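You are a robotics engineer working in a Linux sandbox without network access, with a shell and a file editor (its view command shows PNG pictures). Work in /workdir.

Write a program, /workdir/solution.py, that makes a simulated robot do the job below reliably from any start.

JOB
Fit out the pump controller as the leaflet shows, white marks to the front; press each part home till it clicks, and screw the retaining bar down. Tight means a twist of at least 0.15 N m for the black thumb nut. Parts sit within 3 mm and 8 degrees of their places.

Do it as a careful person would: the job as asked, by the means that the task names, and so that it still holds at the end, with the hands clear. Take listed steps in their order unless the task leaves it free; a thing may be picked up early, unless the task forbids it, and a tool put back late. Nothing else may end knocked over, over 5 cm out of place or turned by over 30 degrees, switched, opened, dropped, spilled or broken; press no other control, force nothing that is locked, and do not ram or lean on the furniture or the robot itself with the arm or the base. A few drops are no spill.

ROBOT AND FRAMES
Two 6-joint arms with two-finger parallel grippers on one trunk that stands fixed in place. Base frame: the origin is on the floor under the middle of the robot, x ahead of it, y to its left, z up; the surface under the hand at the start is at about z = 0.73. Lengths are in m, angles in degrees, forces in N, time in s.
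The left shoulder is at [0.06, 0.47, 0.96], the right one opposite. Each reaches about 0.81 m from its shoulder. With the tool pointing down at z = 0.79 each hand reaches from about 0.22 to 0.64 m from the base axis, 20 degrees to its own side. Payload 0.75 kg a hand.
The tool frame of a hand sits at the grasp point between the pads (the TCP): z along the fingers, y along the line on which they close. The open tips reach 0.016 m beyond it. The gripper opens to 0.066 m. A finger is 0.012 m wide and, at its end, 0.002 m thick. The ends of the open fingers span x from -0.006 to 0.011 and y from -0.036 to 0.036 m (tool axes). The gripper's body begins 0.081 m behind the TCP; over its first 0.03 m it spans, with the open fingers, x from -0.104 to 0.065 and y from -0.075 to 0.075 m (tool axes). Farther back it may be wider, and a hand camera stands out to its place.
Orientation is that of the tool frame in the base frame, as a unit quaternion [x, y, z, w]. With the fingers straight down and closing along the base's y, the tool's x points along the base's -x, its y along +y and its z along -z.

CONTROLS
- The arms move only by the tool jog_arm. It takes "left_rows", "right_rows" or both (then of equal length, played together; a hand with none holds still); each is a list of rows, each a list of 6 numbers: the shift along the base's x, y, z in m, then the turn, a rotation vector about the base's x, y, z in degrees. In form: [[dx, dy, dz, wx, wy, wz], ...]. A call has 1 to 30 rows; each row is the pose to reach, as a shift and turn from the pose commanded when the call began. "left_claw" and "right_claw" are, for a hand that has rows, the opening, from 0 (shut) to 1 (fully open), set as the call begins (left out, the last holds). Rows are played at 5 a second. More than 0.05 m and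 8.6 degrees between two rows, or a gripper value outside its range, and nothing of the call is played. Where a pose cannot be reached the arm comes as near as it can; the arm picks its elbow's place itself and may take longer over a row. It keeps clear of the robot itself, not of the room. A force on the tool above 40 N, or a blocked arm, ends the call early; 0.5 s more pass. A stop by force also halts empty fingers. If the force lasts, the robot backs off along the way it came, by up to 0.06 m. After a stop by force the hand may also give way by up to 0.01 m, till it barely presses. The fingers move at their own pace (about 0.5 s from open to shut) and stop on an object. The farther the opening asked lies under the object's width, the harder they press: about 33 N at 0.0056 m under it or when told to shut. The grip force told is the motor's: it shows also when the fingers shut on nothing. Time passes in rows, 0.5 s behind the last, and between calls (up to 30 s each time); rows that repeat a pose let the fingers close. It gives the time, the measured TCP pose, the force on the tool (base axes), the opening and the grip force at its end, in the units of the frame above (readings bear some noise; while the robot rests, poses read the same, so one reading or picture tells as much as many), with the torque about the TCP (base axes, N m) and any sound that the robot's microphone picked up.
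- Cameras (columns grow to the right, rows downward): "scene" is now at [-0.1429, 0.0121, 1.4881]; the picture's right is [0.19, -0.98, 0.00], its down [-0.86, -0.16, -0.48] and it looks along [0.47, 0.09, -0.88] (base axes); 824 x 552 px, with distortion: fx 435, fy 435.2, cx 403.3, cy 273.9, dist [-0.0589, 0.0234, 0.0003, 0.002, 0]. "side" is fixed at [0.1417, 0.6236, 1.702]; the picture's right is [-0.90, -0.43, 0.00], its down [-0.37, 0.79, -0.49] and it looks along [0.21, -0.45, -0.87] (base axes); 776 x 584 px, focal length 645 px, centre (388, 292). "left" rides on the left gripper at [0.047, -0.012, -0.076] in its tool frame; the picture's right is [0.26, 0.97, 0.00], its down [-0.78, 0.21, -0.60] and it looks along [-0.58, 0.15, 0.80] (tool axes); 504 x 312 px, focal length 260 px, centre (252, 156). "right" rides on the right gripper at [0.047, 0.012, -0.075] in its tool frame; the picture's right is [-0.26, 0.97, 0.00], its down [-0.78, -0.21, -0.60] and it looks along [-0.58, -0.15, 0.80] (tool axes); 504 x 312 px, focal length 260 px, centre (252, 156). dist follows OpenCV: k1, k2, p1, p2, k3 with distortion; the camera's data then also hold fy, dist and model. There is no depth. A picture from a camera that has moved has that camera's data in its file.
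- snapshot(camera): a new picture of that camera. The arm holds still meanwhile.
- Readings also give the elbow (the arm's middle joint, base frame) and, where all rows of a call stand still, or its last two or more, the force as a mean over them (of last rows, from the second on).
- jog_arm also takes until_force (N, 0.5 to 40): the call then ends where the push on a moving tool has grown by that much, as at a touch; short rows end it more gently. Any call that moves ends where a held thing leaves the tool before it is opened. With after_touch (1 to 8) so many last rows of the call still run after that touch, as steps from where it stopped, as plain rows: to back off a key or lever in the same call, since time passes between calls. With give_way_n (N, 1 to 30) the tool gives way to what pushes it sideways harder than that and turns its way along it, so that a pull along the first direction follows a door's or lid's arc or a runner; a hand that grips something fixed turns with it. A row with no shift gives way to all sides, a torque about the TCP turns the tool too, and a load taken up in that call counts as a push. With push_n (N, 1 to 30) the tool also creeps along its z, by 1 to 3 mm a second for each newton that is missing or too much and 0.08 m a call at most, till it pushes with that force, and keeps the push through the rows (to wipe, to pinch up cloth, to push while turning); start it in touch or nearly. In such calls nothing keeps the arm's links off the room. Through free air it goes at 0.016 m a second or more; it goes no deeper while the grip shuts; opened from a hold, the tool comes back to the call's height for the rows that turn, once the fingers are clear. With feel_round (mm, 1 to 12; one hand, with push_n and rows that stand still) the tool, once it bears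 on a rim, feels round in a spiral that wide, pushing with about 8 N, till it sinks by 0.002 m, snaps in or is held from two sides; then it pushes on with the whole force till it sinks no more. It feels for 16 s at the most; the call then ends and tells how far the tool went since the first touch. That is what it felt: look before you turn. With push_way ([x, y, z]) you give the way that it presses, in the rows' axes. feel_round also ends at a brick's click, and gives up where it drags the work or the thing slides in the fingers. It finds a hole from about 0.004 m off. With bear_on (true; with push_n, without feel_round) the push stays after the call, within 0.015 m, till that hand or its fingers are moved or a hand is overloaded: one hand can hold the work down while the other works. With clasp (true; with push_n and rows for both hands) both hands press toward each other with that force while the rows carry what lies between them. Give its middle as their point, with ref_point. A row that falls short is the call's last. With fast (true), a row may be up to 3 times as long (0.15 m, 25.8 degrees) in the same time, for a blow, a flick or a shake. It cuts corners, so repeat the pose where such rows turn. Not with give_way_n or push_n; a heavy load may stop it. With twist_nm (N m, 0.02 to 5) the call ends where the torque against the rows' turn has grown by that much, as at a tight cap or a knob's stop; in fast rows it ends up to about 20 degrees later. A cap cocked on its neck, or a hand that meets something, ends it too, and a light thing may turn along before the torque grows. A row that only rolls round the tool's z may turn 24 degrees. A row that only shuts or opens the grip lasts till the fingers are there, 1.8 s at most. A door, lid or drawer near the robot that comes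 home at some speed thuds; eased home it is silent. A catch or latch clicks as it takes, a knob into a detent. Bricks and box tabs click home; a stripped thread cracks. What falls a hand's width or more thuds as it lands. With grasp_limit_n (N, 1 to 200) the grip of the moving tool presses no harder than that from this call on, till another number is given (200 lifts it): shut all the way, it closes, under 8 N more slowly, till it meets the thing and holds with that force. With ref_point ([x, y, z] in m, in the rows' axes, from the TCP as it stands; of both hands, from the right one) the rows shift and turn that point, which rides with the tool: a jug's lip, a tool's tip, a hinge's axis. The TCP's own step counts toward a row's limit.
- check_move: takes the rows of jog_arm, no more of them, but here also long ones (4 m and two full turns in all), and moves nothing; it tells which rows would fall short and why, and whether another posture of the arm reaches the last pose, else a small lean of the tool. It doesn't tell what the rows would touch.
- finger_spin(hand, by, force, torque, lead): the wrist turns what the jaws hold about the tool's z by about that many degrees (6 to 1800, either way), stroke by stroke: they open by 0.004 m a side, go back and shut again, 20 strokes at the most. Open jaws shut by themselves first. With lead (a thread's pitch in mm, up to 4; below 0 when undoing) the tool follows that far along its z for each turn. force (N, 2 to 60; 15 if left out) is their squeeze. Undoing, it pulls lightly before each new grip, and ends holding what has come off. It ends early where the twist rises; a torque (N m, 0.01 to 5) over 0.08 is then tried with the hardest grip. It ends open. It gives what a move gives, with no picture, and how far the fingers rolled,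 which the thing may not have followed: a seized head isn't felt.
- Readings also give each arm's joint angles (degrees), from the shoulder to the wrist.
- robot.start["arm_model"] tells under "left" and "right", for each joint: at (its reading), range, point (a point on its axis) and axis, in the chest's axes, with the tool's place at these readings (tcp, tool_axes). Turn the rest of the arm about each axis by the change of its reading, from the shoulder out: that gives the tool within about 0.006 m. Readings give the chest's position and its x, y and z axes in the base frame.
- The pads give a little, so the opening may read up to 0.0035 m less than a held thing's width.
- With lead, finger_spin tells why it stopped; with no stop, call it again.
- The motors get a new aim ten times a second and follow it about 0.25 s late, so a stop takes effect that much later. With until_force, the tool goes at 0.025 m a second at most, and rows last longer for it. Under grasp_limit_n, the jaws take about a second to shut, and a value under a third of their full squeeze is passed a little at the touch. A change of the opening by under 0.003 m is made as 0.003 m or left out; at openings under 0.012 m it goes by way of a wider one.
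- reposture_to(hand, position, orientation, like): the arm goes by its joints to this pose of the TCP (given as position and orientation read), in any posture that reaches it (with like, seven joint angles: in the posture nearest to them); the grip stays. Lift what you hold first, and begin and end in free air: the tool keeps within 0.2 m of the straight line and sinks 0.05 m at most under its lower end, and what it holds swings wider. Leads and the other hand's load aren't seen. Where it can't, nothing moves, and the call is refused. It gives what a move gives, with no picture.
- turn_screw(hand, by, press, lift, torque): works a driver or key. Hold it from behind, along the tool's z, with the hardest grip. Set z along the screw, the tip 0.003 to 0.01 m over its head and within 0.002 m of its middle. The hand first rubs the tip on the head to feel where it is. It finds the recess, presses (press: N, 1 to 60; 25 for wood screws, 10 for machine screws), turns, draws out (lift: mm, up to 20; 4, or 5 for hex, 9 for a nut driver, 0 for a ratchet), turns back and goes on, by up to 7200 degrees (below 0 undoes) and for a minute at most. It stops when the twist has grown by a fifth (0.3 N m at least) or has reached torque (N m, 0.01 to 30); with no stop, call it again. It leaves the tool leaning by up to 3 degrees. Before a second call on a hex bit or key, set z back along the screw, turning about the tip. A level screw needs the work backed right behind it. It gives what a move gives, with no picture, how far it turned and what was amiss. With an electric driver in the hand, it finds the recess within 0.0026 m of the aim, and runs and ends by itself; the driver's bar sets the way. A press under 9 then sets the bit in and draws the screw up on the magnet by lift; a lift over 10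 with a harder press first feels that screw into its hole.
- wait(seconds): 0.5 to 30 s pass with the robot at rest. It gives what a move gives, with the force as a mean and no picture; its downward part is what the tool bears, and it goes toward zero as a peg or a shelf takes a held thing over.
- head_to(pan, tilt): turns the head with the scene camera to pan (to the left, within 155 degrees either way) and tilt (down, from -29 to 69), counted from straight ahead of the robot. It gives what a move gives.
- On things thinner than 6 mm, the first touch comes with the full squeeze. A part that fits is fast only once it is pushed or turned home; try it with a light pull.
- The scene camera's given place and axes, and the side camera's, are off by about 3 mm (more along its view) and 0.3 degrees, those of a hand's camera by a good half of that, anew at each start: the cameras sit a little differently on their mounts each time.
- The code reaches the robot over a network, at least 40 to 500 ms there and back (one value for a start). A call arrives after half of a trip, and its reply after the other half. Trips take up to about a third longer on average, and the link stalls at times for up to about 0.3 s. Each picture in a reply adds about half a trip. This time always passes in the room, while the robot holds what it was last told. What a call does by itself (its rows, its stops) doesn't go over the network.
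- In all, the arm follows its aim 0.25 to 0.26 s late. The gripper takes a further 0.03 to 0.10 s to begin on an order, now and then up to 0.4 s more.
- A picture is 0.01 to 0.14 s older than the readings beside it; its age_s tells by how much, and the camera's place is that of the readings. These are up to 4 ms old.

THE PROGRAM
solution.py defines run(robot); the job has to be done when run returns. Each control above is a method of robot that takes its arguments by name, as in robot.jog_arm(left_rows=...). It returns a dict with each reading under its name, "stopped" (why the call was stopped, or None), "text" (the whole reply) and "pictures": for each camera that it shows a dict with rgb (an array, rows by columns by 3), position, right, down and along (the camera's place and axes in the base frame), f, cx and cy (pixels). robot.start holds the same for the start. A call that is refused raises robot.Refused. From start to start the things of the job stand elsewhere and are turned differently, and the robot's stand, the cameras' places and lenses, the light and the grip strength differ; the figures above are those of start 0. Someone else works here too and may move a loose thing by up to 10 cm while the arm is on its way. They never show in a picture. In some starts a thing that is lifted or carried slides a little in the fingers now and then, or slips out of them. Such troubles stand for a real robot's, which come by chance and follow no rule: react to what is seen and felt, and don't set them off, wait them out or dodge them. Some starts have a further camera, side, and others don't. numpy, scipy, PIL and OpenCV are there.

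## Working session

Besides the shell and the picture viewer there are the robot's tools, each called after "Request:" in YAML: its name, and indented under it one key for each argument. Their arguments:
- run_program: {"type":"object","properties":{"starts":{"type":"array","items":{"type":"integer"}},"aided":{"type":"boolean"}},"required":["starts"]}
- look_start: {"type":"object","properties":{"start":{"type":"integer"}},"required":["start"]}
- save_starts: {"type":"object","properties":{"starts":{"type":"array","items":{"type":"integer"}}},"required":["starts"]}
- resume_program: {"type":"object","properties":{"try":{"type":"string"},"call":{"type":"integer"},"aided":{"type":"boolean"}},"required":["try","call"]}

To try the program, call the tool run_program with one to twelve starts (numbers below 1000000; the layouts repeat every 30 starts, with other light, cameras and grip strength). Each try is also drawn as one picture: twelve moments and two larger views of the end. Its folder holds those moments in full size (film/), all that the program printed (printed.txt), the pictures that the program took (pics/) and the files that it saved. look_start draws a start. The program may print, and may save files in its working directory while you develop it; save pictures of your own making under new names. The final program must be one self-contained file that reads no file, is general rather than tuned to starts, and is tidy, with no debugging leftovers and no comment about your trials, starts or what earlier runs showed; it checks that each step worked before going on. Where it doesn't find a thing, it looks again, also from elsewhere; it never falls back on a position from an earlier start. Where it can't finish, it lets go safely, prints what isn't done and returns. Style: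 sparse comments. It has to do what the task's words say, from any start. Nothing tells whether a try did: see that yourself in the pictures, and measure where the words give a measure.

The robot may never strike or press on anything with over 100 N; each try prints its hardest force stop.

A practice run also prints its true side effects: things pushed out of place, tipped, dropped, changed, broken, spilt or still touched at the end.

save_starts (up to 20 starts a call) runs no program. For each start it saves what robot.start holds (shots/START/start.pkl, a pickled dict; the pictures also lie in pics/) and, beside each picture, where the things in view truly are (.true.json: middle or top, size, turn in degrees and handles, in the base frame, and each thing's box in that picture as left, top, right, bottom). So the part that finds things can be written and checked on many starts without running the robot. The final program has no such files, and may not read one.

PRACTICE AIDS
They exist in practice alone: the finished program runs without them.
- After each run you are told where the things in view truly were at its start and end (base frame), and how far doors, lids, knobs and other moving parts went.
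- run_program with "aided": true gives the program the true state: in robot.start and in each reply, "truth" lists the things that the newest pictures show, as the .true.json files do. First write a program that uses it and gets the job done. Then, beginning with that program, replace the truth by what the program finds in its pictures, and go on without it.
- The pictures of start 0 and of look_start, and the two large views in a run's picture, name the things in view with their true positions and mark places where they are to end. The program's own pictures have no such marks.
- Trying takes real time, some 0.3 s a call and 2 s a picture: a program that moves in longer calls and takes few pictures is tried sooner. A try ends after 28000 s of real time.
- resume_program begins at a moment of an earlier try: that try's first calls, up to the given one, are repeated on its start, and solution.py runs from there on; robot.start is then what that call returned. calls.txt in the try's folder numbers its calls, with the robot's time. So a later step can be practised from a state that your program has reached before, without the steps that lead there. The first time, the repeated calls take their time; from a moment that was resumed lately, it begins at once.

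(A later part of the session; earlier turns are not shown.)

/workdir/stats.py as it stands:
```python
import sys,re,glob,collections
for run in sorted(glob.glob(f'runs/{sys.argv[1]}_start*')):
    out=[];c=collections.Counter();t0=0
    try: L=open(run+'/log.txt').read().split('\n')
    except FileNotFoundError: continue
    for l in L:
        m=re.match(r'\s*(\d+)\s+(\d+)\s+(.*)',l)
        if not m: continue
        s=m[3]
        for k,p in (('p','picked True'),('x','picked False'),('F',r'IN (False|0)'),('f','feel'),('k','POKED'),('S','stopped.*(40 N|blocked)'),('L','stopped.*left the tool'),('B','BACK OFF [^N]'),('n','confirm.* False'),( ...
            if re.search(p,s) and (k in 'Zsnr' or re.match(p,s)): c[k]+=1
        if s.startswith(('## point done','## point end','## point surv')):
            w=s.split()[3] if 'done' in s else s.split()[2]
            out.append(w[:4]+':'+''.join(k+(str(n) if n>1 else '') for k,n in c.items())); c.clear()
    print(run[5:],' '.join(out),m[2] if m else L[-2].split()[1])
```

Request:
run_program:
  starts: [33,36,51,31,37,39,44,22,23,24,25,26]

```text
start 33: the program ran to its end; ended at 2639 s after 1307 calls; force stops 5, the hardest at 44 N; side effects: rack nut1 is still touched; picture: runs/037_start33/film.png
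truly, at the start (base frame, m): retaining bar middle [0.487, 0.31, 0.756], turned -90.0 degrees; red plug-in card middle [0.617, 0.264, 0.793], turned -90.0 degrees; yellow plug-in card middle [0.617, 0.399, 0.793], turned -90.0 degrees; blue plug-in card middle [0.617, 0.311, 0.793], turned 90.0 degrees; black plug-in card middle [0.617, 0.219, 0.793], turned -90.0 degrees; orange plug-in card middle [0.617, 0.354, 0.793], turned -90.0 degrees; supply module middle [0.679, -0.38, 0.772], turned -64.0 degrees; amber relay middle [0.619, -0.247, 0.75], turned -77.0 degrees; amber relay middle [0.549, -0.248, 0.75], turned 151.0 degrees; green terminal plug middle [0.478, -0.088, 0.748], turned 125.0 degrees; grey terminal plug middle [0.439, -0.289, 0.748], turned -85.0 degrees; black thumb nut middle [0.505, -0.318, 0.747], turned -95.0 degrees; black thumb nut middle [0.564, -0.35, 0.747], turned -34.0 degrees
truly, at the end (base frame, m): retaining bar middle [0.626, 0.065, 0.859], turned -90.0 degrees; red plug-in card middle [0.588, 0.128, 0.819], turned -89.0 degrees; yellow plug-in card middle [0.588, 0.108, 0.815], turned -89.0 degrees; blue plug-in card middle [0.589, 0.064, 0.819], turned -89.0 degrees; black plug-in card middle [0.589, 0.032, 0.819], turned -89.0 degrees; orange plug-in card middle [0.589, 0.012, 0.815], turned -89.0 degrees; supply module middle [0.618, -0.08, 0.798], turned -89.0 degrees; amber relay middle [0.643, -0.141, 0.787], turned -89.0 degrees; amber relay middle [0.591, -0.142, 0.787], turned -90.0 degrees; green terminal plug middle [0.535, -0.075, 0.779], turned -89.0 degrees; grey terminal plug middle [0.536, -0.136, 0.779], turned -89.0 degrees; black thumb nut middle [0.626, 0.156, 0.87], turned -162.0 degrees; black thumb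 nut middle [0.628, -0.028, 0.873], turned -46.0 degrees; controller frame middle [0.589, 0.0, 0.807], turned -89.0 degrees; controller kit board middle [0.562, 0.0, 0.745], turned -90.0 degrees; controller leaflet middle [0.907, 0.228, 0.863], turned -90.0 degrees
1307 calls 4506 s
not done ['right thumb nut']

start 36: the program ran to its end; ended at 724 s after 262 calls; force stops 0; side effects: none; picture: runs/037_start36/film.png
truly, at the start (base frame, m): retaining bar middle [0.487, 0.31, 0.756], turned -90.0 degrees; red plug-in card middle [0.617, 0.264, 0.793], turned -90.0 degrees; yellow plug-in card middle [0.617, 0.399, 0.793], turned -90.0 degrees; blue plug-in card middle [0.617, 0.311, 0.793], turned 90.0 degrees; black plug-in card middle [0.617, 0.219, 0.793], turned -90.0 degrees; orange plug-in card middle [0.617, 0.354, 0.793], turned -90.0 degrees; supply module middle [0.725, -0.41, 0.76], turned 16.0 degrees; amber relay middle [0.5, -0.226, 0.75], turned 20.0 degrees; amber relay middle [0.61, -0.287, 0.75], turned 85.0 degrees; green terminal plug middle [0.551, -0.355, 0.748], turned 168.0 degrees; grey terminal plug middle [0.487, -0.297, 0.748], turned -66.0 degrees; black thumb nut middle [0.508, -0.354, 0.747], turned -101.0 degrees; black thumb nut middle [0.467, -0.06, 0.747], turned 96.0 degrees; controller frame middle [0.592, 0.0, 0.807], turned -90.0 degrees; controller kit board middle [0.562, 0.0, 0.745], turned -90.0 degrees
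truly, at the end (base frame, m): retaining bar middle [0.487, 0.31, 0.756], turned -90.0 degrees; red plug-in card middle [0.617, 0.263, 0.793], turned -90.0 degrees; yellow plug-in card middle [0.617, 0.398, 0.793], turned -90.0 degrees; blue plug-in card middle [0.617, 0.311, 0.793], turned 90.0 degrees; black plug-in card middle [0.617, 0.218, 0.793], turned -90.0 degrees; orange plug-in card middle [0.617, 0.353, 0.793], turned -90.0 degrees; supply module middle [0.725, -0.41, 0.76], turned 16.0 degrees; amber relay middle [0.644, -0.142, 0.788], turned -90.0 degrees; amber relay middle [0.592, -0.143, 0.788], turned -90.0 degrees; green terminal plug middle [0.537, -0.075, 0.78], turned -90.0 degrees; grey terminal plug middle [0.537, -0.135, 0.779], turned -90.0 degrees; black thumb nut middle [0.508, -0.354, 0.747], turned -101.0 degrees; black thumb nut middle [0.467, -0.06, 0.747], turned 96.0 degrees
262 calls 1267 s
not done ['supply module']

start 51: the program ran to its end; ended at 2587 s after 1524 calls; force stops 0; side effects: none; picture: runs/037_start51/film.png
truly, at the start (base frame, m): retaining bar middle [0.487, 0.31, 0.756], turned -90.0 degrees; red plug-in card middle [0.617, 0.264, 0.793], turned -90.0 degrees; yellow plug-in card middle [0.617, 0.399, 0.793], turned -90.0 degrees; blue plug-in card middle [0.617, 0.311, 0.793], turned 90.0 degrees; black plug-in card middle [0.617, 0.219, 0.793], turned -90.0 degrees; orange plug-in card middle [0.617, 0.354, 0.793], turned -90.0 degrees; supply module middle [0.47, -0.396, 0.76], turned -20.0 degrees; amber relay middle [0.474, -0.186, 0.75], turned -148.0 degrees; amber relay middle [0.556, -0.312, 0.75], turned -28.0 degrees; green terminal plug middle [0.454, -0.253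, 0.748], turned -85.0 degrees; grey terminal plug middle [0.619, -0.252, 0.748], turned -180.0 degrees; black thumb nut middle [0.535, -0.247, 0.747], turned 45.0 degrees; black thumb nut middle [0.453, -0.033, 0.747], turned -101.0 degrees; controller kit board middle [0.562, 0.0, 0.745], turned -90.0 degrees; controller frame middle [0.592, 0.0, 0.807], turned -90.0 degrees
truly, at the end (base frame, m): retaining bar middle [0.633, 0.059, 0.859], turned -91.0 degrees; red plug-in card middle [0.596, 0.123, 0.819], turned -91.0 degrees; yellow plug-in card middle [0.595, 0.091, 0.819], turned -91.0 degrees; blue plug-in card middle [0.595, 0.059, 0.819], turned -91.0 degrees; black plug-in card middle [0.594, 0.027, 0.819], turned -91.0 degrees; orange plug-in card middle [0.594, -0.005, 0.819], turned -91.0 degrees; supply module middle [0.62, -0.085, 0.798], turned -91.0 degrees; amber relay middle [0.643, -0.147, 0.787], turned -91.0 degrees; amber relay middle [0.591, -0.147, 0.787], turned -91.0 degrees; green terminal plug middle [0.537, -0.078, 0.779], turned -91.0 degrees; grey terminal plug middle [0.536, -0.139, 0.779], turned -91.0 degrees; black thumb nut middle [0.635, 0.151, 0.87], turned 23.0 degrees; black thumb nut middle [0.631, -0.033, 0.87], turned -72.0 degrees
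1524 calls 4056 s
not done []

start 31: the program ran to its end; ended at 1618 s after 893 calls; force stops 0; side effects: none; picture: runs/037_start31/film.png
truly, at the start (base frame, m): retaining bar middle [0.387, 0.31, 0.756], turned -90.0 degrees; red plug-in card middle [0.517, 0.264, 0.793], turned -90.0 degrees; yellow plug-in card middle [0.517, 0.399, 0.793], turned -90.0 degrees; blue plug-in card middle [0.517, 0.311, 0.793], turned 90.0 degrees; black plug-in card middle [0.517, 0.219, 0.793], turned -90.0 degrees; orange plug-in card middle [0.517, 0.354, 0.793], turned -90.0 degrees; supply module middle [0.472, -0.413, 0.76], turned 73.0 degrees; amber relay middle [0.389, -0.328, 0.75], turned -80.0 degrees; amber relay middle [0.504, -0.234, 0.75], turned 171.0 degrees; green terminal plug middle [0.352, -0.019, 0.748], turned -84.0 degrees; grey terminal plug middle [0.545, -0.33, 0.748], turned -169.0 degrees; black thumb nut middle [0.366, -0.177, 0.747], turned -131.0 degrees; black thumb nut middle [0.435, -0.25, 0.747], turned -130.0 degrees; controller frame middle [0.492, 0.0, 0.807], turned -90.0 degrees; controller kit board middle [0.462, 0.0, 0.745], turned -90.0 degrees
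truly, at the end (base frame, m): retaining bar middle [0.532, 0.065, 0.859], turned 90.0 degrees; red plug-in card middle [0.493, 0.129, 0.819], turned -90.0 degrees; yellow plug-in card middle [0.493, 0.097, 0.819], turned -90.0 degrees; blue plug-in card middle [0.493, 0.065, 0.819], turned -90.0 degrees; black plug-in card middle [0.493, 0.033, 0.819], turned -90.0 degrees; orange plug-in card middle [0.493, 0.001, 0.819], turned -90.0 degrees; supply module middle [0.52, -0.079, 0.797], turned -90.0 degrees; amber relay middle [0.545, -0.141, 0.788], turned -90.0 degrees; amber relay middle [0.492, -0.14, 0.788], turned -90.0 degrees; green terminal plug middle [0.438, -0.074, 0.779], turned -90.0 degrees; grey terminal plug middle [0.437, -0.133, 0.779], turned -90.0 degrees; black thumb nut middle [0.531, -0.027, 0.87], turned -144.0 degrees; black thumb nut middle [0.531, 0.157, 0.87], turned -144.0 degrees
893 calls 2687 s
not done []

start 37: the program ran to its end; ended at 1821 s after 862 calls; force stops 0; side effects: none; picture: runs/037_start37/film.png
truly, at the start (base frame, m): retaining bar middle [0.287, 0.41, 0.756], turned -90.0 degrees; red plug-in card middle [0.417, 0.364, 0.793], turned -90.0 degrees; yellow plug-in card middle [0.417, 0.499, 0.793], turned -90.0 degrees; blue plug-in card middle [0.417, 0.411, 0.793], turned 90.0 degrees; black plug-in card middle [0.417, 0.319, 0.793], turned -90.0 degrees; orange plug-in card middle [0.417, 0.454, 0.793], turned -90.0 degrees; supply module middle [0.472, -0.319, 0.772], turned 88.0 degrees; amber relay middle [0.345, -0.197, 0.75], turned 95.0 degrees; amber relay middle [0.243, -0.23, 0.75], turned -21.0 degrees; green terminal plug middle [0.268, -0.146, 0.748], turned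 146.0 degrees; grey terminal plug middle [0.281, -0.038, 0.748], turned 65.0 degrees; black thumb nut middle [0.328, -0.149, 0.747], turned 16.0 degrees; black thumb nut middle [0.397, -0.134, 0.747], turned 8.0 degrees; controller frame middle [0.392, 0.1, 0.807], turned -90.0 degrees; controller kit board middle [0.362, 0.1, 0.745], turned -90.0 degrees; controller leaflet middle [0.707, 0.328, 0.863], turned -90.0 degrees
truly, at the end (base frame, m): retaining bar middle [0.428, 0.165, 0.859], turned 90.0 degrees; red plug-in card middle [0.391, 0.227, 0.819], turned -90.0 degrees; yellow plug-in card middle [0.391, 0.196, 0.819], turned -90.0 degrees; blue plug-in card middle [0.391, 0.163, 0.819], turned -90.0 degrees; black plug-in card middle [0.391, 0.132, 0.819], turned -90.0 degrees; orange plug-in card middle [0.391, 0.1, 0.819], turned -90.0 degrees; supply module middle [0.419, 0.02, 0.798], turned -90.0 degrees; amber relay middle [0.391, -0.042, 0.788], turned -90.0 degrees; amber relay middle [0.443, -0.043, 0.788], turned -90.0 degrees; green terminal plug middle [0.336, 0.024, 0.779], turned -90.0 degrees; grey terminal plug middle [0.336, -0.036, 0.779], turned -90.0 degrees; black thumb nut middle [0.429, 0.072, 0.87], turned 12.0 degrees; black thumb nut middle [0.429, 0.256, 0.87], turned -7.0 degrees
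862 calls 2881 s
not done []

start 39: the program ran to its end; ended at 2321 s after 1001 calls; force stops 2, the hardest at 40 N; side effects: none; picture: runs/037_start39/film.png
truly, at the start (base frame, m): retaining bar middle [0.287, 0.31, 0.756], turned -90.0 degrees; red plug-in card middle [0.417, 0.264, 0.793], turned -90.0 degrees; yellow plug-in card middle [0.417, 0.399, 0.793], turned -90.0 degrees; blue plug-in card middle [0.417, 0.311, 0.793], turned 90.0 degrees; black plug-in card middle [0.417, 0.219, 0.793], turned -90.0 degrees; orange plug-in card middle [0.417, 0.354, 0.793], turned -90.0 degrees; supply module middle [0.551, -0.354, 0.755], turned 0.0 degrees; amber relay middle [0.418, -0.231, 0.75], turned 46.0 degrees; amber relay middle [0.45, -0.342, 0.75], turned 163.0 degrees; green terminal plug middle [0.259, -0.165, 0.748], turned -62.0 degrees; grey terminal plug middle [0.278, -0.094, 0.748], turned 84.0 degrees; black thumb nut middle [0.243, -0.056, 0.747], turned 83.0 degrees; black thumb nut middle [0.275, -0.227, 0.747], turned -179.0 degrees; controller frame middle [0.392, 0.0, 0.807], turned -90.0 degrees; controller kit board middle [0.362, 0.0, 0.745], turned -90.0 degrees
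truly, at the end (base frame, m): retaining bar middle [0.429, 0.063, 0.859], turned 91.0 degrees; red plug-in card middle [0.39, 0.127, 0.819], turned -89.0 degrees; yellow plug-in card middle [0.391, 0.095, 0.819], turned -89.0 degrees; blue plug-in card middle [0.391, 0.063, 0.819], turned -89.0 degrees; black plug-in card middle [0.392, 0.031, 0.819], turned -89.0 degrees; orange plug-in card middle [0.392, -0.001, 0.819], turned -89.0 degrees; supply module middle [0.422, -0.08, 0.798], turned -89.0 degrees; amber relay middle [0.395, -0.143, 0.788], turned -89.0 degrees; amber relay middle [0.447, -0.142, 0.788], turned -89.0 degrees; green terminal plug middle [0.339, -0.077, 0.779], turned -89.0 degrees; grey terminal plug middle [0.34, -0.137, 0.779], turned -89.0 degrees; black thumb nut middle [0.431, -0.028, 0.87], turned 56.0 degrees; black thumb nut middle [0.428, 0.156, 0.87], turned -177.0 degrees
1001 calls 3911 s
not done []

start 44: the program ran to its end; ended at 1477 s after 732 calls; force stops 1, the hardest at 41 N; side effects: none; picture: runs/037_start44/film.png
truly, at the start (base frame, m): retaining bar middle [0.287, 0.51, 0.756], turned -90.0 degrees; red plug-in card middle [0.417, 0.464, 0.793], turned -90.0 degrees; yellow plug-in card middle [0.417, 0.599, 0.793], turned -90.0 degrees; blue plug-in card middle [0.417, 0.511, 0.793], turned 90.0 degrees; black plug-in card middle [0.417, 0.419, 0.793], turned -90.0 degrees; orange plug-in card middle [0.417, 0.554, 0.793], turned -90.0 degrees; supply module middle [0.521, -0.164, 0.76], turned 19.0 degrees; amber relay middle [0.243, 0.06, 0.75], turned 96.0 degrees; amber relay middle [0.42, -0.076, 0.75], turned 25.0 degrees; green terminal plug middle [0.271, 0.001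, 0.748], turned 29.0 degrees; grey terminal plug middle [0.298, -0.091, 0.748], turned 40.0 degrees; black thumb nut middle [0.354, -0.06, 0.747], turned 69.0 degrees; black thumb nut middle [0.436, -0.003, 0.747], turned -154.0 degrees; controller frame middle [0.392, 0.2, 0.807], turned -90.0 degrees; controller kit board middle [0.362, 0.2, 0.745], turned -90.0 degrees; controller leaflet middle [0.707, 0.428, 0.863], turned -90.0 degrees
truly, at the end (base frame, m): retaining bar middle [0.428, 0.261, 0.859], turned 88.0 degrees; red plug-in card middle [0.391, 0.326, 0.819], turned -92.0 degrees; yellow plug-in card middle [0.39, 0.294, 0.819], turned -92.0 degrees; blue plug-in card middle [0.389, 0.262, 0.819], turned -92.0 degrees; black plug-in card middle [0.388, 0.231, 0.819], turned -92.0 degrees; orange plug-in card middle [0.387, 0.199, 0.819], turned -92.0 degrees; supply module middle [0.412, 0.118, 0.798], turned -92.0 degrees; amber relay middle [0.434, 0.055, 0.788], turned -92.0 degrees; amber relay middle [0.382, 0.057, 0.788], turned -92.0 degrees; green terminal plug middle [0.329, 0.126, 0.779], turned -92.0 degrees; grey terminal plug middle [0.327, 0.066, 0.779], turned -92.0 degrees; black thumb nut middle [0.424, 0.169, 0.87], turned 44.0 degrees; black thumb nut middle [0.43, 0.353, 0.87], turned -158.0 degrees; controller frame middle [0.387, 0.199, 0.807], turned -92.0 degrees; controller kit board middle [0.362, 0.2, 0.745], turned -90.0 degrees
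732 calls 2516 s
not done []

start 22: the program ran to its end; ended at 1413 s after 773 calls; force stops 3, the hardest at 43 N; side effects: none; picture: runs/037_start22/film.png
truly, at the start (base frame, m): retaining bar middle [0.287, 0.41, 0.756], turned -90.0 degrees; red plug-in card middle [0.417, 0.364, 0.793], turned -90.0 degrees; yellow plug-in card middle [0.417, 0.499, 0.793], turned -90.0 degrees; blue plug-in card middle [0.417, 0.411, 0.793], turned 90.0 degrees; black plug-in card middle [0.417, 0.319, 0.793], turned -90.0 degrees; orange plug-in card middle [0.417, 0.454, 0.793], turned -90.0 degrees; supply module middle [0.422, -0.348, 0.759], turned -90.0 degrees; amber relay middle [0.322, -0.231, 0.75], turned -165.0 degrees; amber relay middle [0.313, -0.104, 0.75], turned 130.0 degrees; green terminal plug middle [0.399, -0.1, 0.748], turned 5.0 degrees; grey terminal plug middle [0.335, -0.159, 0.748], turned -171.0 degrees; black thumb nut middle [0.254, -0.083, 0.747], turned 167.0 degrees; black thumb nut middle [0.249, -0.145, 0.747], turned 154.0 degrees; controller frame middle [0.392, 0.1, 0.807], turned -90.0 degrees; controller kit board middle [0.362, 0.1, 0.745], turned -90.0 degrees
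truly, at the end (base frame, m): retaining bar middle [0.431, 0.164, 0.859], turned 90.0 degrees; red plug-in card middle [0.392, 0.228, 0.819], turned -90.0 degrees; yellow plug-in card middle [0.392, 0.196, 0.819], turned -90.0 degrees; blue plug-in card middle [0.392, 0.164, 0.819], turned -90.0 degrees; black plug-in card middle [0.392, 0.132, 0.819], turned -90.0 degrees; orange plug-in card middle [0.392, 0.1, 0.819], turned -90.0 degrees; supply module middle [0.421, 0.021, 0.798], turned -90.0 degrees; amber relay middle [0.393, -0.041, 0.788], turned -89.0 degrees; amber relay middle [0.445, -0.041, 0.788], turned -89.0 degrees; green terminal plug middle [0.338, 0.025, 0.779], turned -89.0 degrees; grey terminal plug middle [0.338, -0.035, 0.779], turned -89.0 degrees; black thumb nut middle [0.431, 0.073, 0.87], turned 160.0 degrees; black thumb nut middle [0.429, 0.257, 0.87], turned 127.0 degrees
773 calls 2464 s
not done []

start 23: the program ran to its end; ended at 1369 s after 663 calls; force stops 0; side effects: none; picture: runs/037_start23/film.png
truly, at the start (base frame, m): retaining bar middle [0.287, 0.51, 0.756], turned -90.0 degrees; red plug-in card middle [0.417, 0.464, 0.793], turned -90.0 degrees; yellow plug-in card middle [0.417, 0.599, 0.793], turned -90.0 degrees; blue plug-in card middle [0.417, 0.511, 0.793], turned 90.0 degrees; black plug-in card middle [0.417, 0.419, 0.793], turned -90.0 degrees; orange plug-in card middle [0.417, 0.554, 0.793], turned -90.0 degrees; supply module middle [0.291, -0.221, 0.76], turned -35.0 degrees; amber relay middle [0.439, -0.037, 0.762], turned 39.0 degrees; amber relay middle [0.245, -0.102, 0.75], turned -49.0 degrees; green terminal plug middle [0.271, 0.054, 0.748], turned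 80.0 degrees; grey terminal plug middle [0.277, 0.135, 0.748], turned -48.0 degrees; black thumb nut middle [0.299, -0.086, 0.747], turned -32.0 degrees; black thumb nut middle [0.242, -0.038, 0.747], turned -143.0 degrees; controller frame middle [0.392, 0.2, 0.807], turned -90.0 degrees; controller leaflet middle [0.707, 0.428, 0.863], turned -90.0 degrees; controller kit board middle [0.362, 0.2, 0.745], turned -90.0 degrees
truly, at the end (base frame, m): retaining bar middle [0.431, 0.264, 0.859], turned 90.0 degrees; red plug-in card middle [0.392, 0.328, 0.819], turned -90.0 degrees; yellow plug-in card middle [0.392, 0.296, 0.819], turned -90.0 degrees; blue plug-in card middle [0.392, 0.263, 0.819], turned -90.0 degrees; black plug-in card middle [0.392, 0.232, 0.819], turned -90.0 degrees; orange plug-in card middle [0.392, 0.2, 0.819], turned -90.0 degrees; supply module middle [0.42, 0.12, 0.798], turned -90.0 degrees; amber relay middle [0.392, 0.058, 0.788], turned -90.0 degrees; amber relay middle [0.444, 0.058, 0.788], turned -90.0 degrees; green terminal plug middle [0.337, 0.125, 0.78], turned -90.0 degrees; grey terminal plug middle [0.337, 0.065, 0.779], turned -90.0 degrees; black thumb nut middle [0.43, 0.356, 0.87], turned -41.0 degrees; black thumb nut middle [0.43, 0.172, 0.87], turned -168.0 degrees; controller frame middle [0.392, 0.2, 0.807], turned -90.0 degrees; controller kit board middle [0.362, 0.2, 0.745], turned -90.0 degrees
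663 calls 2301 s
not done []

start 24: the program ran to its end; ended at 1398 s after 718 calls; force stops 0; side effects: none; picture: runs/037_start24/film.png
truly, at the start (base frame, m): retaining bar middle [0.287, 0.46, 0.756], turned -90.0 degrees; red plug-in card middle [0.417, 0.414, 0.793], turned -90.0 degrees; yellow plug-in card middle [0.417, 0.549, 0.793], turned -90.0 degrees; blue plug-in card middle [0.417, 0.461, 0.793], turned 90.0 degrees; black plug-in card middle [0.417, 0.369, 0.793], turned -90.0 degrees; orange plug-in card middle [0.417, 0.504, 0.793], turned -90.0 degrees; supply module middle [0.343, -0.27, 0.76], turned -50.0 degrees; amber relay middle [0.242, 0.007, 0.75], turned -169.0 degrees; amber relay middle [0.452, -0.155, 0.762], turned 0.0 degrees; green terminal plug middle [0.369, -0.203, 0.748], turned 80.0 degrees; grey terminal plug middle [0.404, -0.077, 0.748], turned -177.0 degrees; black thumb nut middle [0.334, -0.125, 0.747], turned 115.0 degrees; black thumb nut middle [0.27, -0.175, 0.747], turned 59.0 degrees; controller frame middle [0.392, 0.15, 0.807], turned -90.0 degrees; controller kit board middle [0.362, 0.15, 0.745], turned -90.0 degrees; controller leaflet middle [0.707, 0.378, 0.863], turned -90.0 degrees
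truly, at the end (base frame, m): retaining bar middle [0.429, 0.216, 0.859], turned 90.0 degrees; red plug-in card middle [0.391, 0.279, 0.819], turned -89.0 degrees; yellow plug-in card middle [0.391, 0.247, 0.819], turned -90.0 degrees; blue plug-in card middle [0.392, 0.215, 0.819], turned -89.0 degrees; black plug-in card middle [0.391, 0.183, 0.819], turned -90.0 degrees; orange plug-in card middle [0.392, 0.151, 0.819], turned -89.0 degrees; supply module middle [0.42, 0.071, 0.798], turned -90.0 degrees; amber relay middle [0.445, 0.009, 0.788], turned -90.0 degrees; amber relay middle [0.393, 0.008, 0.788], turned -89.0 degrees; green terminal plug middle [0.337, 0.076, 0.779], turned -89.0 degrees; grey terminal plug middle [0.338, 0.015, 0.779], turned -89.0 degrees; black thumb nut middle [0.43, 0.123, 0.87], turned 109.0 degrees; black thumb nut middle [0.429, 0.307, 0.87], turned 49.0 degrees; controller frame middle [0.392, 0.151, 0.807], turned -90.0 degrees
718 calls 2467 s
not done []

start 25: the program ran to its end; ended at 1506 s after 727 calls; force stops 1, the hardest at 40 N; side effects: none; picture: runs/037_start25/film.png
truly, at the start (base frame, m): retaining bar middle [0.287, 0.46, 0.756], turned -90.0 degrees; red plug-in card middle [0.417, 0.414, 0.793], turned -90.0 degrees; yellow plug-in card middle [0.417, 0.549, 0.793], turned -90.0 degrees; blue plug-in card middle [0.417, 0.461, 0.793], turned 90.0 degrees; black plug-in card middle [0.417, 0.369, 0.793], turned -90.0 degrees; orange plug-in card middle [0.417, 0.504, 0.793], turned -90.0 degrees; supply module middle [0.506, -0.305, 0.757], turned -90.0 degrees; amber relay middle [0.333, -0.188, 0.75], turned 2.0 degrees; amber relay middle [0.379, -0.2, 0.75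], turned -82.0 degrees; green terminal plug middle [0.331, -0.065, 0.748], turned -167.0 degrees; grey terminal plug middle [0.25, -0.015, 0.748], turned -28.0 degrees; black thumb nut middle [0.33, -0.119, 0.747], turned -45.0 degrees; black thumb nut middle [0.255, -0.199, 0.747], turned 158.0 degrees; controller frame middle [0.392, 0.15, 0.807], turned -90.0 degrees; controller kit board middle [0.362, 0.15, 0.745], turned -90.0 degrees; controller leaflet middle [0.707, 0.378, 0.863], turned -90.0 degrees
truly, at the end (base frame, m): retaining bar middle [0.431, 0.213, 0.859], turned 90.0 degrees; red plug-in card middle [0.392, 0.278, 0.819], turned -90.0 degrees; yellow plug-in card middle [0.392, 0.246, 0.819], turned -90.0 degrees; blue plug-in card middle [0.392, 0.214, 0.819], turned -90.0 degrees; black plug-in card middle [0.392, 0.182, 0.819], turned -90.0 degrees; orange plug-in card middle [0.392, 0.15, 0.819], turned -90.0 degrees; supply module middle [0.42, 0.07, 0.798], turned -90.0 degrees; amber relay middle [0.392, 0.008, 0.788], turned -90.0 degrees; amber relay middle [0.444, 0.008, 0.787], turned -91.0 degrees; green terminal plug middle [0.337, 0.075, 0.779], turned -90.0 degrees; grey terminal plug middle [0.337, 0.015, 0.779], turned -90.0 degrees; black thumb nut middle [0.43, 0.122, 0.87], turned -73.0 degrees; black thumb nut middle [0.43, 0.306, 0.87], turned 142.0 degrees; controller frame middle [0.392, 0.15, 0.807], turned -90.0 degrees
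727 calls 2549 s
not done []

start 26: the program ran to its end; ended at 1620 s after 754 calls; force stops 1, the hardest at 40 N; side effects: none; picture: runs/037_start26/film.png
truly, at the start (base frame, m): retaining bar middle [0.287, 0.31, 0.756], turned -90.0 degrees; red plug-in card middle [0.417, 0.264, 0.793], turned -90.0 degrees; yellow plug-in card middle [0.417, 0.399, 0.793], turned -90.0 degrees; blue plug-in card middle [0.417, 0.311, 0.793], turned 90.0 degrees; black plug-in card middle [0.417, 0.219, 0.793], turned -90.0 degrees; orange plug-in card middle [0.417, 0.354, 0.793], turned -90.0 degrees; supply module middle [0.45, -0.461, 0.756], turned -90.0 degrees; amber relay middle [0.263, -0.021, 0.75], turned 156.0 degrees; amber relay middle [0.413, -0.325, 0.75], turned 38.0 degrees; green terminal plug middle [0.289, -0.332, 0.748], turned -13.0 degrees; grey terminal plug middle [0.339, -0.214, 0.748], turned -18.0 degrees; black thumb nut middle [0.343, -0.284, 0.747], turned 116.0 degrees; black thumb nut middle [0.259, -0.23, 0.747], turned -28.0 degrees; controller frame middle [0.392, 0.0, 0.807], turned -90.0 degrees; controller kit board middle [0.362, 0.0, 0.745], turned -90.0 degrees; controller leaflet middle [0.707, 0.228, 0.863], turned -90.0 degrees
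truly, at the end (base frame, m): retaining bar middle [0.43, 0.065, 0.859], turned 90.0 degrees; red plug-in card middle [0.391, 0.128, 0.819], turned -90.0 degrees; yellow plug-in card middle [0.391, 0.096, 0.819], turned -90.0 degrees; blue plug-in card middle [0.392, 0.064, 0.819], turned -90.0 degrees; black plug-in card middle [0.392, 0.032, 0.819], turned -90.0 degrees; orange plug-in card middle [0.392, 0.0, 0.819], turned -90.0 degrees; supply module middle [0.42, -0.08, 0.798], turned -90.0 degrees; amber relay middle [0.444, -0.142, 0.788], turned -89.0 degrees; amber relay middle [0.392, -0.142, 0.787], turned -89.0 degrees; green terminal plug middle [0.337, -0.075, 0.779], turned -89.0 degrees; grey terminal plug middle [0.337, -0.135, 0.779], turned -90.0 degrees; black thumb nut middle [0.43, 0.156, 0.87], turned 161.0 degrees; black thumb nut middle [0.43, -0.028, 0.87], turned -39.0 degrees
754 calls 2665 s
not done []
```

```bash
cd /workdir; python stats.py 037 | cut -c1-220; grep -n "point" runs/037_start33/log.txt | cut -c1-80 | tail -42
```

```text
037_start22 surv: gree:p2fk grey:p2f rear:p3f fron:p2f supp:p red:p yell:p blue:p2Sk3 blac:p oran:p reta:p left:ps2f righ:p end: 2464
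037_start23 surv: gree:p2sf grey:p3f rear:p3f fron:pf supp:p red:p yell:p blue:p blac:p oran:p reta:p left:pf righ:pf end: 2301
037_start24 surv: gree:p2f2k grey:p3f rear:p3xsf fron:pf2 supp:p red:p yell:p blue:p blac:p oran:p reta:pf left:p righ:p end: 2467
037_start25 surv:n gree:p2f grey:p3f rear:p2f fron:p2f supp:S6B3xs2p2 red:p yell:p blue:p blac:p oran:p reta:pf left:p2 righ:nxp end: 2549
037_start26 surv: gree:p2srf grey:pfs rear:xp3f fron:p2f supp:p red:p yell:p blue:s3pS blac:s3pF oran:s3pF2 reta:p left:p2 righ:p end: 2665
037_start31 surv:n3 gree:p2s2f grey:p3sf rear:p2 fron:p3f supp:p red:p yell:p blue:np blac:p2s5 oran:p reta:p left:p2 righ:p end: 2687
037_start33 surv:n gree:p3f grey:p2f rear:p2sf2 fron:p3f2 supp:p red:p yell:ps6F3Sk3 blue:np2 blac:p oran:s2pk3S reta:p2s7Ff left:p3f2sF end:pFf 4506
037_start36 surv: gree:p2f grey:p3fs rear:p2f fron:p3f end:B4 1267
037_start37 surv: gree:p2f3F grey:p2f2 rear:p3sf fron:p2f supp:pf red:p yell:p blue:ps2F blac:p oran:p reta:p3L2x2rk left:p2 righ:p end: 2881
037_start39 surv:n8 gree:n8xp3f6FSk2s2 grey:p2f rear:p2f2 fron:Zspf supp:p2 red:sp yell:p blue:ps blac:s5p2SF oran:sp reta:p2s3f left:p2 righ:pf end: 3911
037_start44 surv: gree:p2sf grey:sp2f rear:p3s2f3k fron:p2f supp:p2 red:p yell:p blue:p blac:n2p oran:p reta:p left:pf righ:p end: 2516
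037_start51 surv:n gree:p2f grey:p3f rear:p2f fron:Bp3f supp:p2 red:nps yell:p blue:np3s5 blac:sp oran:s13p2F reta:ps4fF left:p3s righ:p end: 4056
64: 119  556 ## point over grey plug
80: 142  672 ## point released
83: 143  674 ## point done grey plug
98: 169  737 ## point over rear relay
116: 194  878 ## point released
118: 195  879 ## point done rear relay
142: 238  997 ## point over front relay
160: 264 1155 ## point released
162: 265 1156 ## point done front relay
169: 276 1202 ## point over supply module
183: 298 1266 ## point released
185: 299 1268 ## point done supply module
193: 317 1314 ## point over red card
207: 338 1379 ## point released
210: 339 1381 ## point done red card
237: 399 1544 ## point over yellow card
248: 418 1606 ## point over yellow card
259: 437 1657 ## point over yellow card
272: 452 1710 ## point over yellow card
286: 470 1793 ## point released
307: 526 1919 ## point done yellow card
341: 604 2096 ## point over blue card
352: 619 2147 ## point released
355: 620 2149 ## point done blue card
363: 633 2177 ## point over black card
377: 650 2256 ## point released
379: 651 2257 ## point done black card
387: 663 2284 ## point over orange card
403: 689 2378 ## point released
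418: 732 2483 ## point done orange card
428: 748 2522 ## point over retaining bar
451: 788 2616 ## point over retaining bar
463: 810 2742 ## point released
467: 811 2745 ## point done retaining bar
494: 851 2852 ## point over left thumb nut
512: 871 2917 ## point over left thumb nut
529: 891 2984 ## point released
609:1064 3684 ## point done left thumb nut
619:1075 3724 ## point over right thumb nut
633:1094 3771 ## point over right thumb nut
644:1112 3827 ## point released
738:1307 4506 ## point end
```

```bash
cd /workdir && tail -32 runs/037_start36/log.txt | cut -c1-200; cat lg.py
```

```text
 231  955   feel [ 0.4  0.3  4.8 -0.5  1.4  0.7] [ 9.   7.8 10.2] ['the right tool went since the first touch: [0.0007, -0.0002, -0.0018]']
 232  960   bear 18 [ 0.5  0.4  4.2  0.8  0.2 -0.5] [ 1.5  2.1 16.4] 
 233  964   bear 18 [ 0.5  0.4  4.2  0.5  0.2 -0.6] [-10.9  -7.8  16.2] 
 234  972   bear 26 [ 0.2  0.1  0.8  0.   0.3 -0.3] [-0.2 -1.6 19.8] ['heard: snap']
 234  972  pushed 1 [ 0.2  0.1  0.8  0.   0.3 -0.3]
 235  979   bear 0 [ 0.2  0.2  0.8 -0.3 -0.2  0. ] [12.9 10.1  6.5] 
 236  981   frame 0.65 1347 0.36 [-0.2 -0.3 -0.1] 0.51
 236  981   study p67 LOOSE 0.65 0.53 0.71 moved 2.96 [-0.1  0.1 -2.3 -0.3 -1.8 -0.1] gap 26.9 [ 0.9 -0.2 -1.7 -0.8 -1.5  0.2]
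 236  981  IN 1 [ 0.9 -0.2 -1.7 -0.8 -1.5  0.2]
 239  988 ## point released
 240  990   frame 0.64 2106 1.61 [-0.4 -0.  -0. ] 0.28
 240  990   rise p68 front relay 1.85 0.75 [ 0.2 -0.1  1.9  1.1  1.7 -0.2]
 240  990 ## point done front relay
 241 1025 BACK OFF no way was found to bring the supply module to its place
 243 1033   frame 0.61 1107 0.02 [-0.9 -0.5  0.1] 0.89
 246 1039   frame 0 0 0.00 [-0.9 -0.5  0.1] 1.75
 246 1045   confirm p70 supply module True 0.71 0.81 1.10 [ 133.4 -410.9   19.4] up [-0.01 -1.    0.  ]
 247 1085 BACK OFF no way was found to bring the supply module to its place
 249 1092   frame 0.62 1104 0.03 [-0.9 -0.5  0.2] 0.89
 251 1097   frame 0 0 0.00 [-0.9 -0.5  0.2] 1.75
 251 1102   confirm p72 supply module True 0.71 0.81 1.11 [ 133.6 -411.    19.4] up [-0.01 -1.    0.  ]
 252 1150 BACK OFF no way was found to bring the supply module to its place
 254 1156   frame 0.61 1104 0.02 [-0.9 -0.5  0.1] 0.89
 256 1161   frame 0 0 0.00 [-0.9 -0.5  0.1] 1.75
 256 1166   confirm p74 supply module True 0.70 0.81 1.10 [ 133.4 -410.9   19.3] up [-0.01 -1.   -0.  ]
 257 1200 BACK OFF no way was found to bring the supply module to its place
 259 1207   frame 0.62 1107 0.02 [-0.9 -0.5  0.1] 0.89
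 261 1213   frame 0 0 0.00 [-0.9 -0.5  0.1] 1.74
 261 1219   confirm p76 supply module True 0.70 0.78 1.09 [ 133.8 -410.9   19.2] up [-0.01 -1.   -0.01]
 261 1248 FAILED no way was found to bring the supply module to its place
 262 1267 BACK OFF None
 262 1267 ## point end
import sys,re
# lg.py run from to [skip regex]
L=open(f'/workdir/runs/{sys.argv[1]}/log.txt').read().split('\n')
a,b=int(sys.argv[2]),int(sys.argv[3]); skip=sys.argv[4] if len(sys.argv)>4 else r'study p\d+ firm.*moved 0\.|confirm.*True'
for l in L:
    m=re.match(r'\s*(\d+)\s+(\d+) (.*)',l)
    if m and a<=int(m[1])<=b and not (skip and re.search(skip,l)):
        s=re.sub(r'\s+',' ',m[3]).replace('[ ','[').replace(' ]',']').replace('. ',' ').replace("the right tool went since the first touch",'went').replace("the left tool went since the first touch",'went').replace('; the commanded pose is now the measured one','')
        print(m[1],s[:int(sys.argv[5]) if len(sys.argv)>5 else 150])
```

```bash
cd /workdir && python lg.py 037_start33 339 526 'zzz' 170
```

```text
339  frame 0.60 2547 0.40 [-1 -0.4 -0.2] 0.30
339  rise p93 red card 0.16 0.71 [0 -0 0.2 0.3 0.3 0.1]
339 ## point done red card
342  confirm p94 yellow card True 0.67 0.57 0.92 [24.3 397.2 58.6] up [-0 0.02 1.]
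342 plan yellow card 0 5.70 L w14 c0.5 25>25(seat)
344  confirm p95 yellow card True 0.70 0.44 0.90 [24.4 397.2 58.9] up [-0 0.02 1.]
349  study p96 firm 0.72 1.47 0.73 moved 0.76 gap 13.0 
349 picked True 13.00 32.90
349 plan yellow card 0 3.96 L w14 c0.0 -1>25(seat)
351  study p97 LOOSE 0.60 0.04 0.70 moved 9.71 [6.4 -1.2 3.8 -1.1 -4.1 0.5] gap 13.0 [5.5 -2.2 74.9 -1.3 -4.1 0.3]
351 plan yellow card 1200 9.49 L w14 c0.0 -1>21(25,265 up) L w14 c0.5 25>25(seat)
353  study p98 firm 0.68 4.68 0.71 moved 1.41 gap 13.0 
355  study p99 firm 0.68 0.48 0.69 moved 0.55 gap 13.0 
358  study p100 firm 0.67 0.25 0.68 moved 0.57 gap 13.0 
361  study p101 firm 0.68 0.12 0.69 moved 0.41 gap 13.0 
363 plan yellow card 1200 13.47 L w14 c0.0 -1>21(25,265 up) L w14 c0.5 25>25(seat)
365  study p102 firm 0.73 0.45 0.73 moved 0.49 gap 13.0 
367  study p103 firm 0.70 0.19 0.71 moved 0.47 gap 13.0 
370  study p104 firm 0.70 0.13 0.70 moved 0.42 gap 13.0 
373  study p105 firm 0.70 0.08 0.71 moved 0.35 gap 13.0 
376  study p106 firm 0.71 0.06 0.72 moved 0.32 gap 13.0 
380 plan yellow card 1200 16.91 L w14 c0.0 -1>20(25,265 up) L w14 c0.5 35>35(seat)
382  study p107 firm 0.73 0.50 0.74 moved 0.55 gap 13.0 
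384  study p108 firm 0.69 0.44 0.69 moved 0.44 gap 13.0 
387  study p109 firm 0.68 0.07 0.67 moved 0.18 gap 13.0 
390  study p110 firm 0.67 0.03 0.67 moved 0.22 gap 13.0 
393  study p111 firm 0.66 0.03 0.68 moved 0.21 gap 13.0 
397 plan yellow card 0 6.63 L w14 c0.0 -1>21(seat)
399  study p112 firm 0.64 1.72 0.67 moved 1.09 gap 13.0 [-1.1 0.3 64.1 -0.1 1.1 0.5]
399 ## point over yellow card
401  study p113 firm 0.64 0.28 0.68 moved 0.54 gap 13.0 [-0.6 -0.3 62.2 -0.2 -4.2 0.1]
404  study p114 firm 0.66 0.20 0.69 moved 0.49 gap 13.0 [-0.5 -0.6 62.3 0 -4.4 -0.1]
407  study p115 firm 0.64 0.26 0.69 moved 0.60 gap 13.0 [2.3 0.2 61.9 -0 -4.5 0.2]
410  study p116 LOOSE 0.62 0.22 0.70 moved 8.39 [-6.6 -0.3 -1.8 -0 3.6 -0.5] gap 13.0 [-5.1 1 62.8 0.3 -1.3 -0.8]
412  lined [3.4 0.9 65.4 -0.1 -5.1 0.1]
414  study p117 firm 0.57 5.51 0.57 moved 1.61 gap 13.0 [7.1 -1.8 55.7 -1 -0.7 -0.1]
414  IN False [7.1 -1.8 55.7 -1 -0.7 -0.1]
416  study p118 firm 0.55 0.38 0.59 moved 0.42 gap 13.0 [6.7 -1.6 67.4 -1 -0.3 -0.2]
416 plan yellow card 0 5.84 L w14 c0.0 -1>27(seat)
418  study p119 firm 0.58 0.03 0.61 moved 0.17 gap 13.0 [-1.2 0.8 71.7 -0.2 0.1 -0.4]
418 ## point over yellow card
420  study p120 firm 0.59 0.03 0.59 moved 0.21 gap 13.0 [1.1 0.6 65.5 -0.1 -4.5 -0.1]
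423  study p121 firm 0.58 0.02 0.61 moved 0.16 gap 13.0 [1.6 0.4 65.6 -0.2 -4.7 -0.1]
426  study p122 firm 0.58 0.03 0.61 moved 0.20 gap 13.0 [1.9 0.7 66 -0.1 -4.8 0.1]
429  study p123 firm 0.59 0.03 0.63 moved 0.21 gap 13.0 [1.3 0.2 65 -0.2 -4.8 -0.3]
431  lined [3.9 0 67.3 -0 -5 -0.2]
433  study p124 firm 0.52 4.73 0.52 moved 1.50 gap 13.0 [4.6 -1.6 55.6 -1 -0.7 0.2]
433  IN False [4.6 -1.6 55.6 -1 -0.7 0.2]
435  study p125 firm 0.48 3.56 0.50 moved 1.47 gap 13.0 [2.8 -0.3 66.5 -1.4 -0.4 1.2]
435 plan yellow card 1200 7.91 L w14 c0.0 -1>28(seat)
437  study p126 firm 0.50 1.01 0.50 moved 0.84 gap 13.0 [-1 2 70.4 0.1 0.5 0.5]
437 ## point over yellow card
439  study p127 firm 0.48 0.28 0.51 moved 0.39 gap 13.0 [2.6 0 67.1 -0.2 -5 0.1]
442  study p128 firm 0.49 0.05 0.50 moved 0.15 gap 13.0 [3.1 -0.2 67.1 -0.1 -5.1 -0.1]
442  lined [3.1 -0.2 67.1 -0.1 -5.1 -0.1]
444  study p129 LOOSE 0.39 5.31 0.50 moved 5.62 [5.2 0.2 -0.5 0.1 -2.6 0.4] gap 13.0 [15.5 -0.2 60.9 -1 -3.8 0.8]
444  IN False [15.5 -0.2 60.9 -1 -3.8 0.8]
446  study p130 firm 0.51 0.16 0.52 moved 0.41 gap 13.0 [13.6 -0.3 71.5 -1 -3.5 0.4]
446 plan yellow card 1500 18.99 L w14 c0.0 -1>26(25,265 up) L w14 c0.5 35>35(seat)
448  study p131 LOOSE 0.58 0.18 0.63 moved 49.55 [-46.7 -3.2 -2.5 -1.5 24.4 -3.4] gap 13.0 
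448 plan yellow card 1200 13.74 L w14 c0.0 -1>51(25,265 up) L w14 c0.5 35>35(seat)
450  study p132 LOOSE 0.56 2.74 0.61 moved 4.09 [-1 1.3 -1.4 0.7 0.8 0.2] gap 13.0 
450 plan yellow card 1200 12.46 L w14 c0.0 -1>52(seat)
452  study p133 firm 0.51 2.12 0.54 moved 1.50 gap 13.0 [-0.7 -0.9 70.5 -0.2 -0.1 0.6]
452 ## point over yellow card
454  study p134 firm 0.52 0.67 0.57 moved 1.13 gap 13.0 [0.9 4.1 63.6 0 -5.2 0.1]
457  study p135 firm 0.51 0.30 0.50 moved 0.69 gap 13.0 [2.2 1.5 67.1 -0.3 -4.9 0.]
457  lined [2.2 1.5 67.1 -0.3 -4.9 0.]
459  study p136 LOOSE 0.52 0.67 0.58 moved 2.05 [2 1.3 0.2 0.6 -1.1 -1.2] gap 13.0 [1.9 3.5 44.6 0.2 -0.8 -1.1]
462  bear 18 [0.4 5.4 -1.1 -0.3 0.4 0.4] [0 -1.8 18.4] 
463  bear 18 [-0.3 5.4 -1.3 -0.2 0.5 0.1] [1.8 0.2 17.2] 
464  bear 26 [0.5 5.8 -1.2 -0.3 -0 -0.1] [2.2 -0.2 27.3] 
465  bear 34 [0.4 6.3 -1.3 -0.2 0.2 -0.2] [2 -0.6 33.1] 
465  pushed 0 [0.4 6.3 -1.3 -0.2 0.2 -0.2]
466  bear 0 [2.7 6.6 -0.6 1.5 -1 -0.9] [-1.3 -2.2 -0.3] 
467  frame 0.61 2034 0.65 [-1.2 0 -0.2] 0.48
467  study p137 LOOSE 0.55 1.37 0.64 moved 3.66 [0.6 -1.4 1.5 -0.8 -0.5 -0.1] gap 13.0 [3.1 5.7 1.1 0.5 -1.9 -1.]
467  IN True [3.1 5.7 1.1 0.5 -1.9 -1.]
470 ## point released
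471  frame 0.61 2205 0.52 [-1.2 0.2 -0.3] 0.34
471  rise p138 yellow card None 0.28 [-0 -0 10.4 -0.3 0.4 0.1]
475  rise p139 yellow card None 0.24 [-0.1 0 6.1 -0.3 -0.8 0.1]
477  rise p140 yellow card 0 0.57 [-0 0.1 -0.1 -2.1 -0.2 0.1]
488 stopped stopped in row 4 (left hand): the force on the tool passed its limit at 40 N (the readings are from after the stop)
491 POKED 0
492  frame 0.58 2325 2.24 [-0.7 -0.5 -0.2] 0.25
492  rise p142 yellow card None 0.26 [0 -0.1 -1.3 -0.2 -0.1 0.6]
494  rise p143 yellow card None 0.22 [-0.1 0 -0.5 -1 -0.5 -0.1]
496  rise p144 yellow card 9.84 0.41 [-0 0.1 9.8 -2.2 -0.5 0.1]
504 stopped stopped in row 11 (left hand): the force on the tool passed its limit at 41 N (the readings are from after the stop)
507 POKED 0
508  frame 0.57 2223 0.99 [-0.7 -0.7 -0.2] 0.25
508  rise p146 yellow card None 0.25 [0 -0.1 0.1 -0 -0.1 0.7]
510  rise p147 yellow card 0 0.51 [0 0.1 -1 -2.1 -0.3 -0.2]
520 stopped stopped in row 9 (left hand): the force on the tool passed its limit at 42 N (the readings are from after the stop)
523 POKED 0
524  frame 0.60 2274 1.18 [-0.6 -0.6 -0.2] 0.24
524  rise p149 yellow card None 0.33 [-0 -0 -0 -0.3 -0.4 0.1]
526  rise p150 yellow card 0 0.51 [-0 0.1 -1.4 -1.4 -0.6 -0.3]
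526 ## point done yellow card
```

```bash
cd /workdir && cat pv.py; python pv.py 3 1 0 037_start33 96 97 112 116 117 129 131 136 137; python lg.py 037_start33 651 732 'zzz' 170
```

```text
from devlib import *
# pv.py run cols scale [cropmm] idx...   (idx like 5 or 3-9)
def load(run): return pickle.load(open(f'/workdir/runs/{run}/dev.pkl','rb'))
def getpic(d):
    d=dict(d); d['rgb']=cv2.imdecode(d['rgb'],1)[...,::-1].copy(); p=Picture(d); p.place,p.spread,p.cast=d['place'],d['spread'],d['cast']; p.fixed=Model(BOARD.solids+solids_at(FRAME,d['frame']))
    if d['mount'] is not None: p.hidden=p.cover(finger_model(d['gap']),inv(d['mount']),4)
    return p
if __name__=='__main__':
    K=kit(); ims=[]; cols,sc,crop=int(sys.argv[1]),float(sys.argv[2]),int(sys.argv[3])
    for a in sys.argv[4:]:
        if 'start' in a: R=load(a); name=a; continue
        r=[int(x) for x in a.split('-')]
        for k in range(r[0],min(r[-1]+1,len(R['pics']))):
            d=R['pics'][k]; p=getpic(d); shown={i:T for i,T in d['show']}
            others=[(K[i].kind.model,T) for i,T in enumerate(d['poses']) if T is not None and i not in shown]
            L=[seen_from(p.place,[(K[i].kind.model,T),(p.fixed,pose())]+others) for i,T in shown.items()][-1:]
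            if sc>0: L.append(seen_from(p.place,[(p.fixed,pose())]+others+[(K[i].kind.model,T) for i,T in shown.items()]))
            c=None
            if crop and shown:
                i,T=d['show'][-1]; c=(np.clip(p.pixels(apply(inv(p.place)@T,K[i].kind.centre)),0,p.size),crop)
            ims.append(overlay(p,L,sc=abs(sc),flip=d['cam']!='scene',crop=c,tag=f'{name[4:]} p{k} n{d["n"]}'+d['tag']))
    sheet(ims,cols)
651  rise p190 black card 0 0.49 [0.1 0.1 -1.3 -0.1 -0.2 0.]
651 ## point done black card
654  confirm p191 orange card True 0.63 0.53 0.89 [24.1 353.2 58.6] up [-0 0.04 1.]
654 plan orange card 1200 12.34 L w14 c0.5 55>55(seat)
656  confirm p192 orange card True 0.65 0.51 0.91 [23.6 353.3 58.2] up [-0.01 0.04 1.]
661  study p193 LOOSE 0.54 2.22 0.59 moved 3.53 [1.3 -1.8 -0.6 -1 -0.5 0.] gap 13.0 
661 picked True 13.00 33.00
661 plan orange card 1200 9.62 L w14 c0.0 -1>55(seat)
663  study p194 firm 0.61 0.06 0.61 moved 0.32 gap 13.0 [-1 -3.4 75.1 -0.9 -0.1 -0.4]
663 ## point over orange card
665  study p195 firm 0.63 0.01 0.64 moved 0.11 gap 13.0 [1.6 0 63.3 0 -4.5 -0.1]
668  study p196 firm 0.60 0.18 0.59 moved 0.55 gap 13.0 [1.4 0.6 65.4 -0.3 -4.7 -0.2]
671  study p197 firm 0.65 0.55 0.65 moved 0.94 gap 13.0 [3.4 1.8 65.7 0.4 -5.2 0.1]
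674  study p198 firm 0.56 2.96 0.55 moved 2.23 gap 13.0 [0.5 0.9 63.3 -0.3 -4.2 -0.5]
676  lined [3.7 1.3 66.2 0.2 -5.2 0.2]
678  study p199 firm 0.57 5.78 0.58 moved 3.04 gap 13.0 [1.7 6.1 41 2 -0.7 -0.2]
681  bear 18 [-0.2 6.5 -3.2 0.2 0.8 -0.] [5.5 -7.4 15.6] 
682  bear 18 [0.2 6.1 -3.3 0.3 0.3 -0.6] [4.9 -5.6 16.3] 
683  bear 26 [0.5 6.2 -3.3 0.2 0.2 -0.6] [3.1 -2.6 27.4] 
684  bear 34 [0.3 6.6 -3.3 0.1 0.4 -0.4] [3 -1 31.5] 
684  pushed 0 [0.3 6.6 -3.3 0.1 0.4 -0.4]
685  bear 0 [2.8 8.1 -3.2 2 -1.3 -0.8] [1.6 -2.8 -1.8] 
686  frame 0.60 1782 0.31 [0 0.6 -0.3] 0.35
686  study p200 firm 0.61 2.35 0.62 moved 1.62 gap 13.0 [1.5 9.8 -2.8 2.7 -0.7 -0.5]
686  IN True [1.5 9.8 -2.8 2.7 -0.7 -0.5]
689 ## point released
690  rise p201 orange card 0 0.43 [-0 0.1 -1 -0.2 -1.3 -0.3]
702 POKED 0
703  frame 0.59 2004 0.19 [-0.2 0.3 -0.3] 0.31
703  rise p203 orange card None 0.32 [-0 0.1 -2.1 -0.5 -0.4 0.1]
705  rise p204 orange card 3.17 0.45 [-0 0 3.2 -0.7 -1 -0.1]
714 stopped stopped in row 11 (left hand): the force on the tool passed its limit at 40 N (the readings are from after the stop)
717 POKED 0
718  frame 0.62 1986 0.09 [-0.2 0.3 -0.3] 0.29
718  rise p206 orange card None 0.35 [-0 0 -1.9 -0.2 -0.4 0.4]
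720  rise p207 orange card 0 0.46 [-0 0 -0.9 -0.2 -0.8 0.]
728 stopped stopped in row 7 (left hand): the force on the tool passed its limit at 44 N (the readings are from after the stop)
731 POKED 0
732  frame 0.61 2001 0.10 [-0.2 0.4 -0.3] 0.27
732  rise p209 orange card 0 0.35 [-0 0 -2 -0.3 -0.4 0.4]
732 ## point done orange card
```

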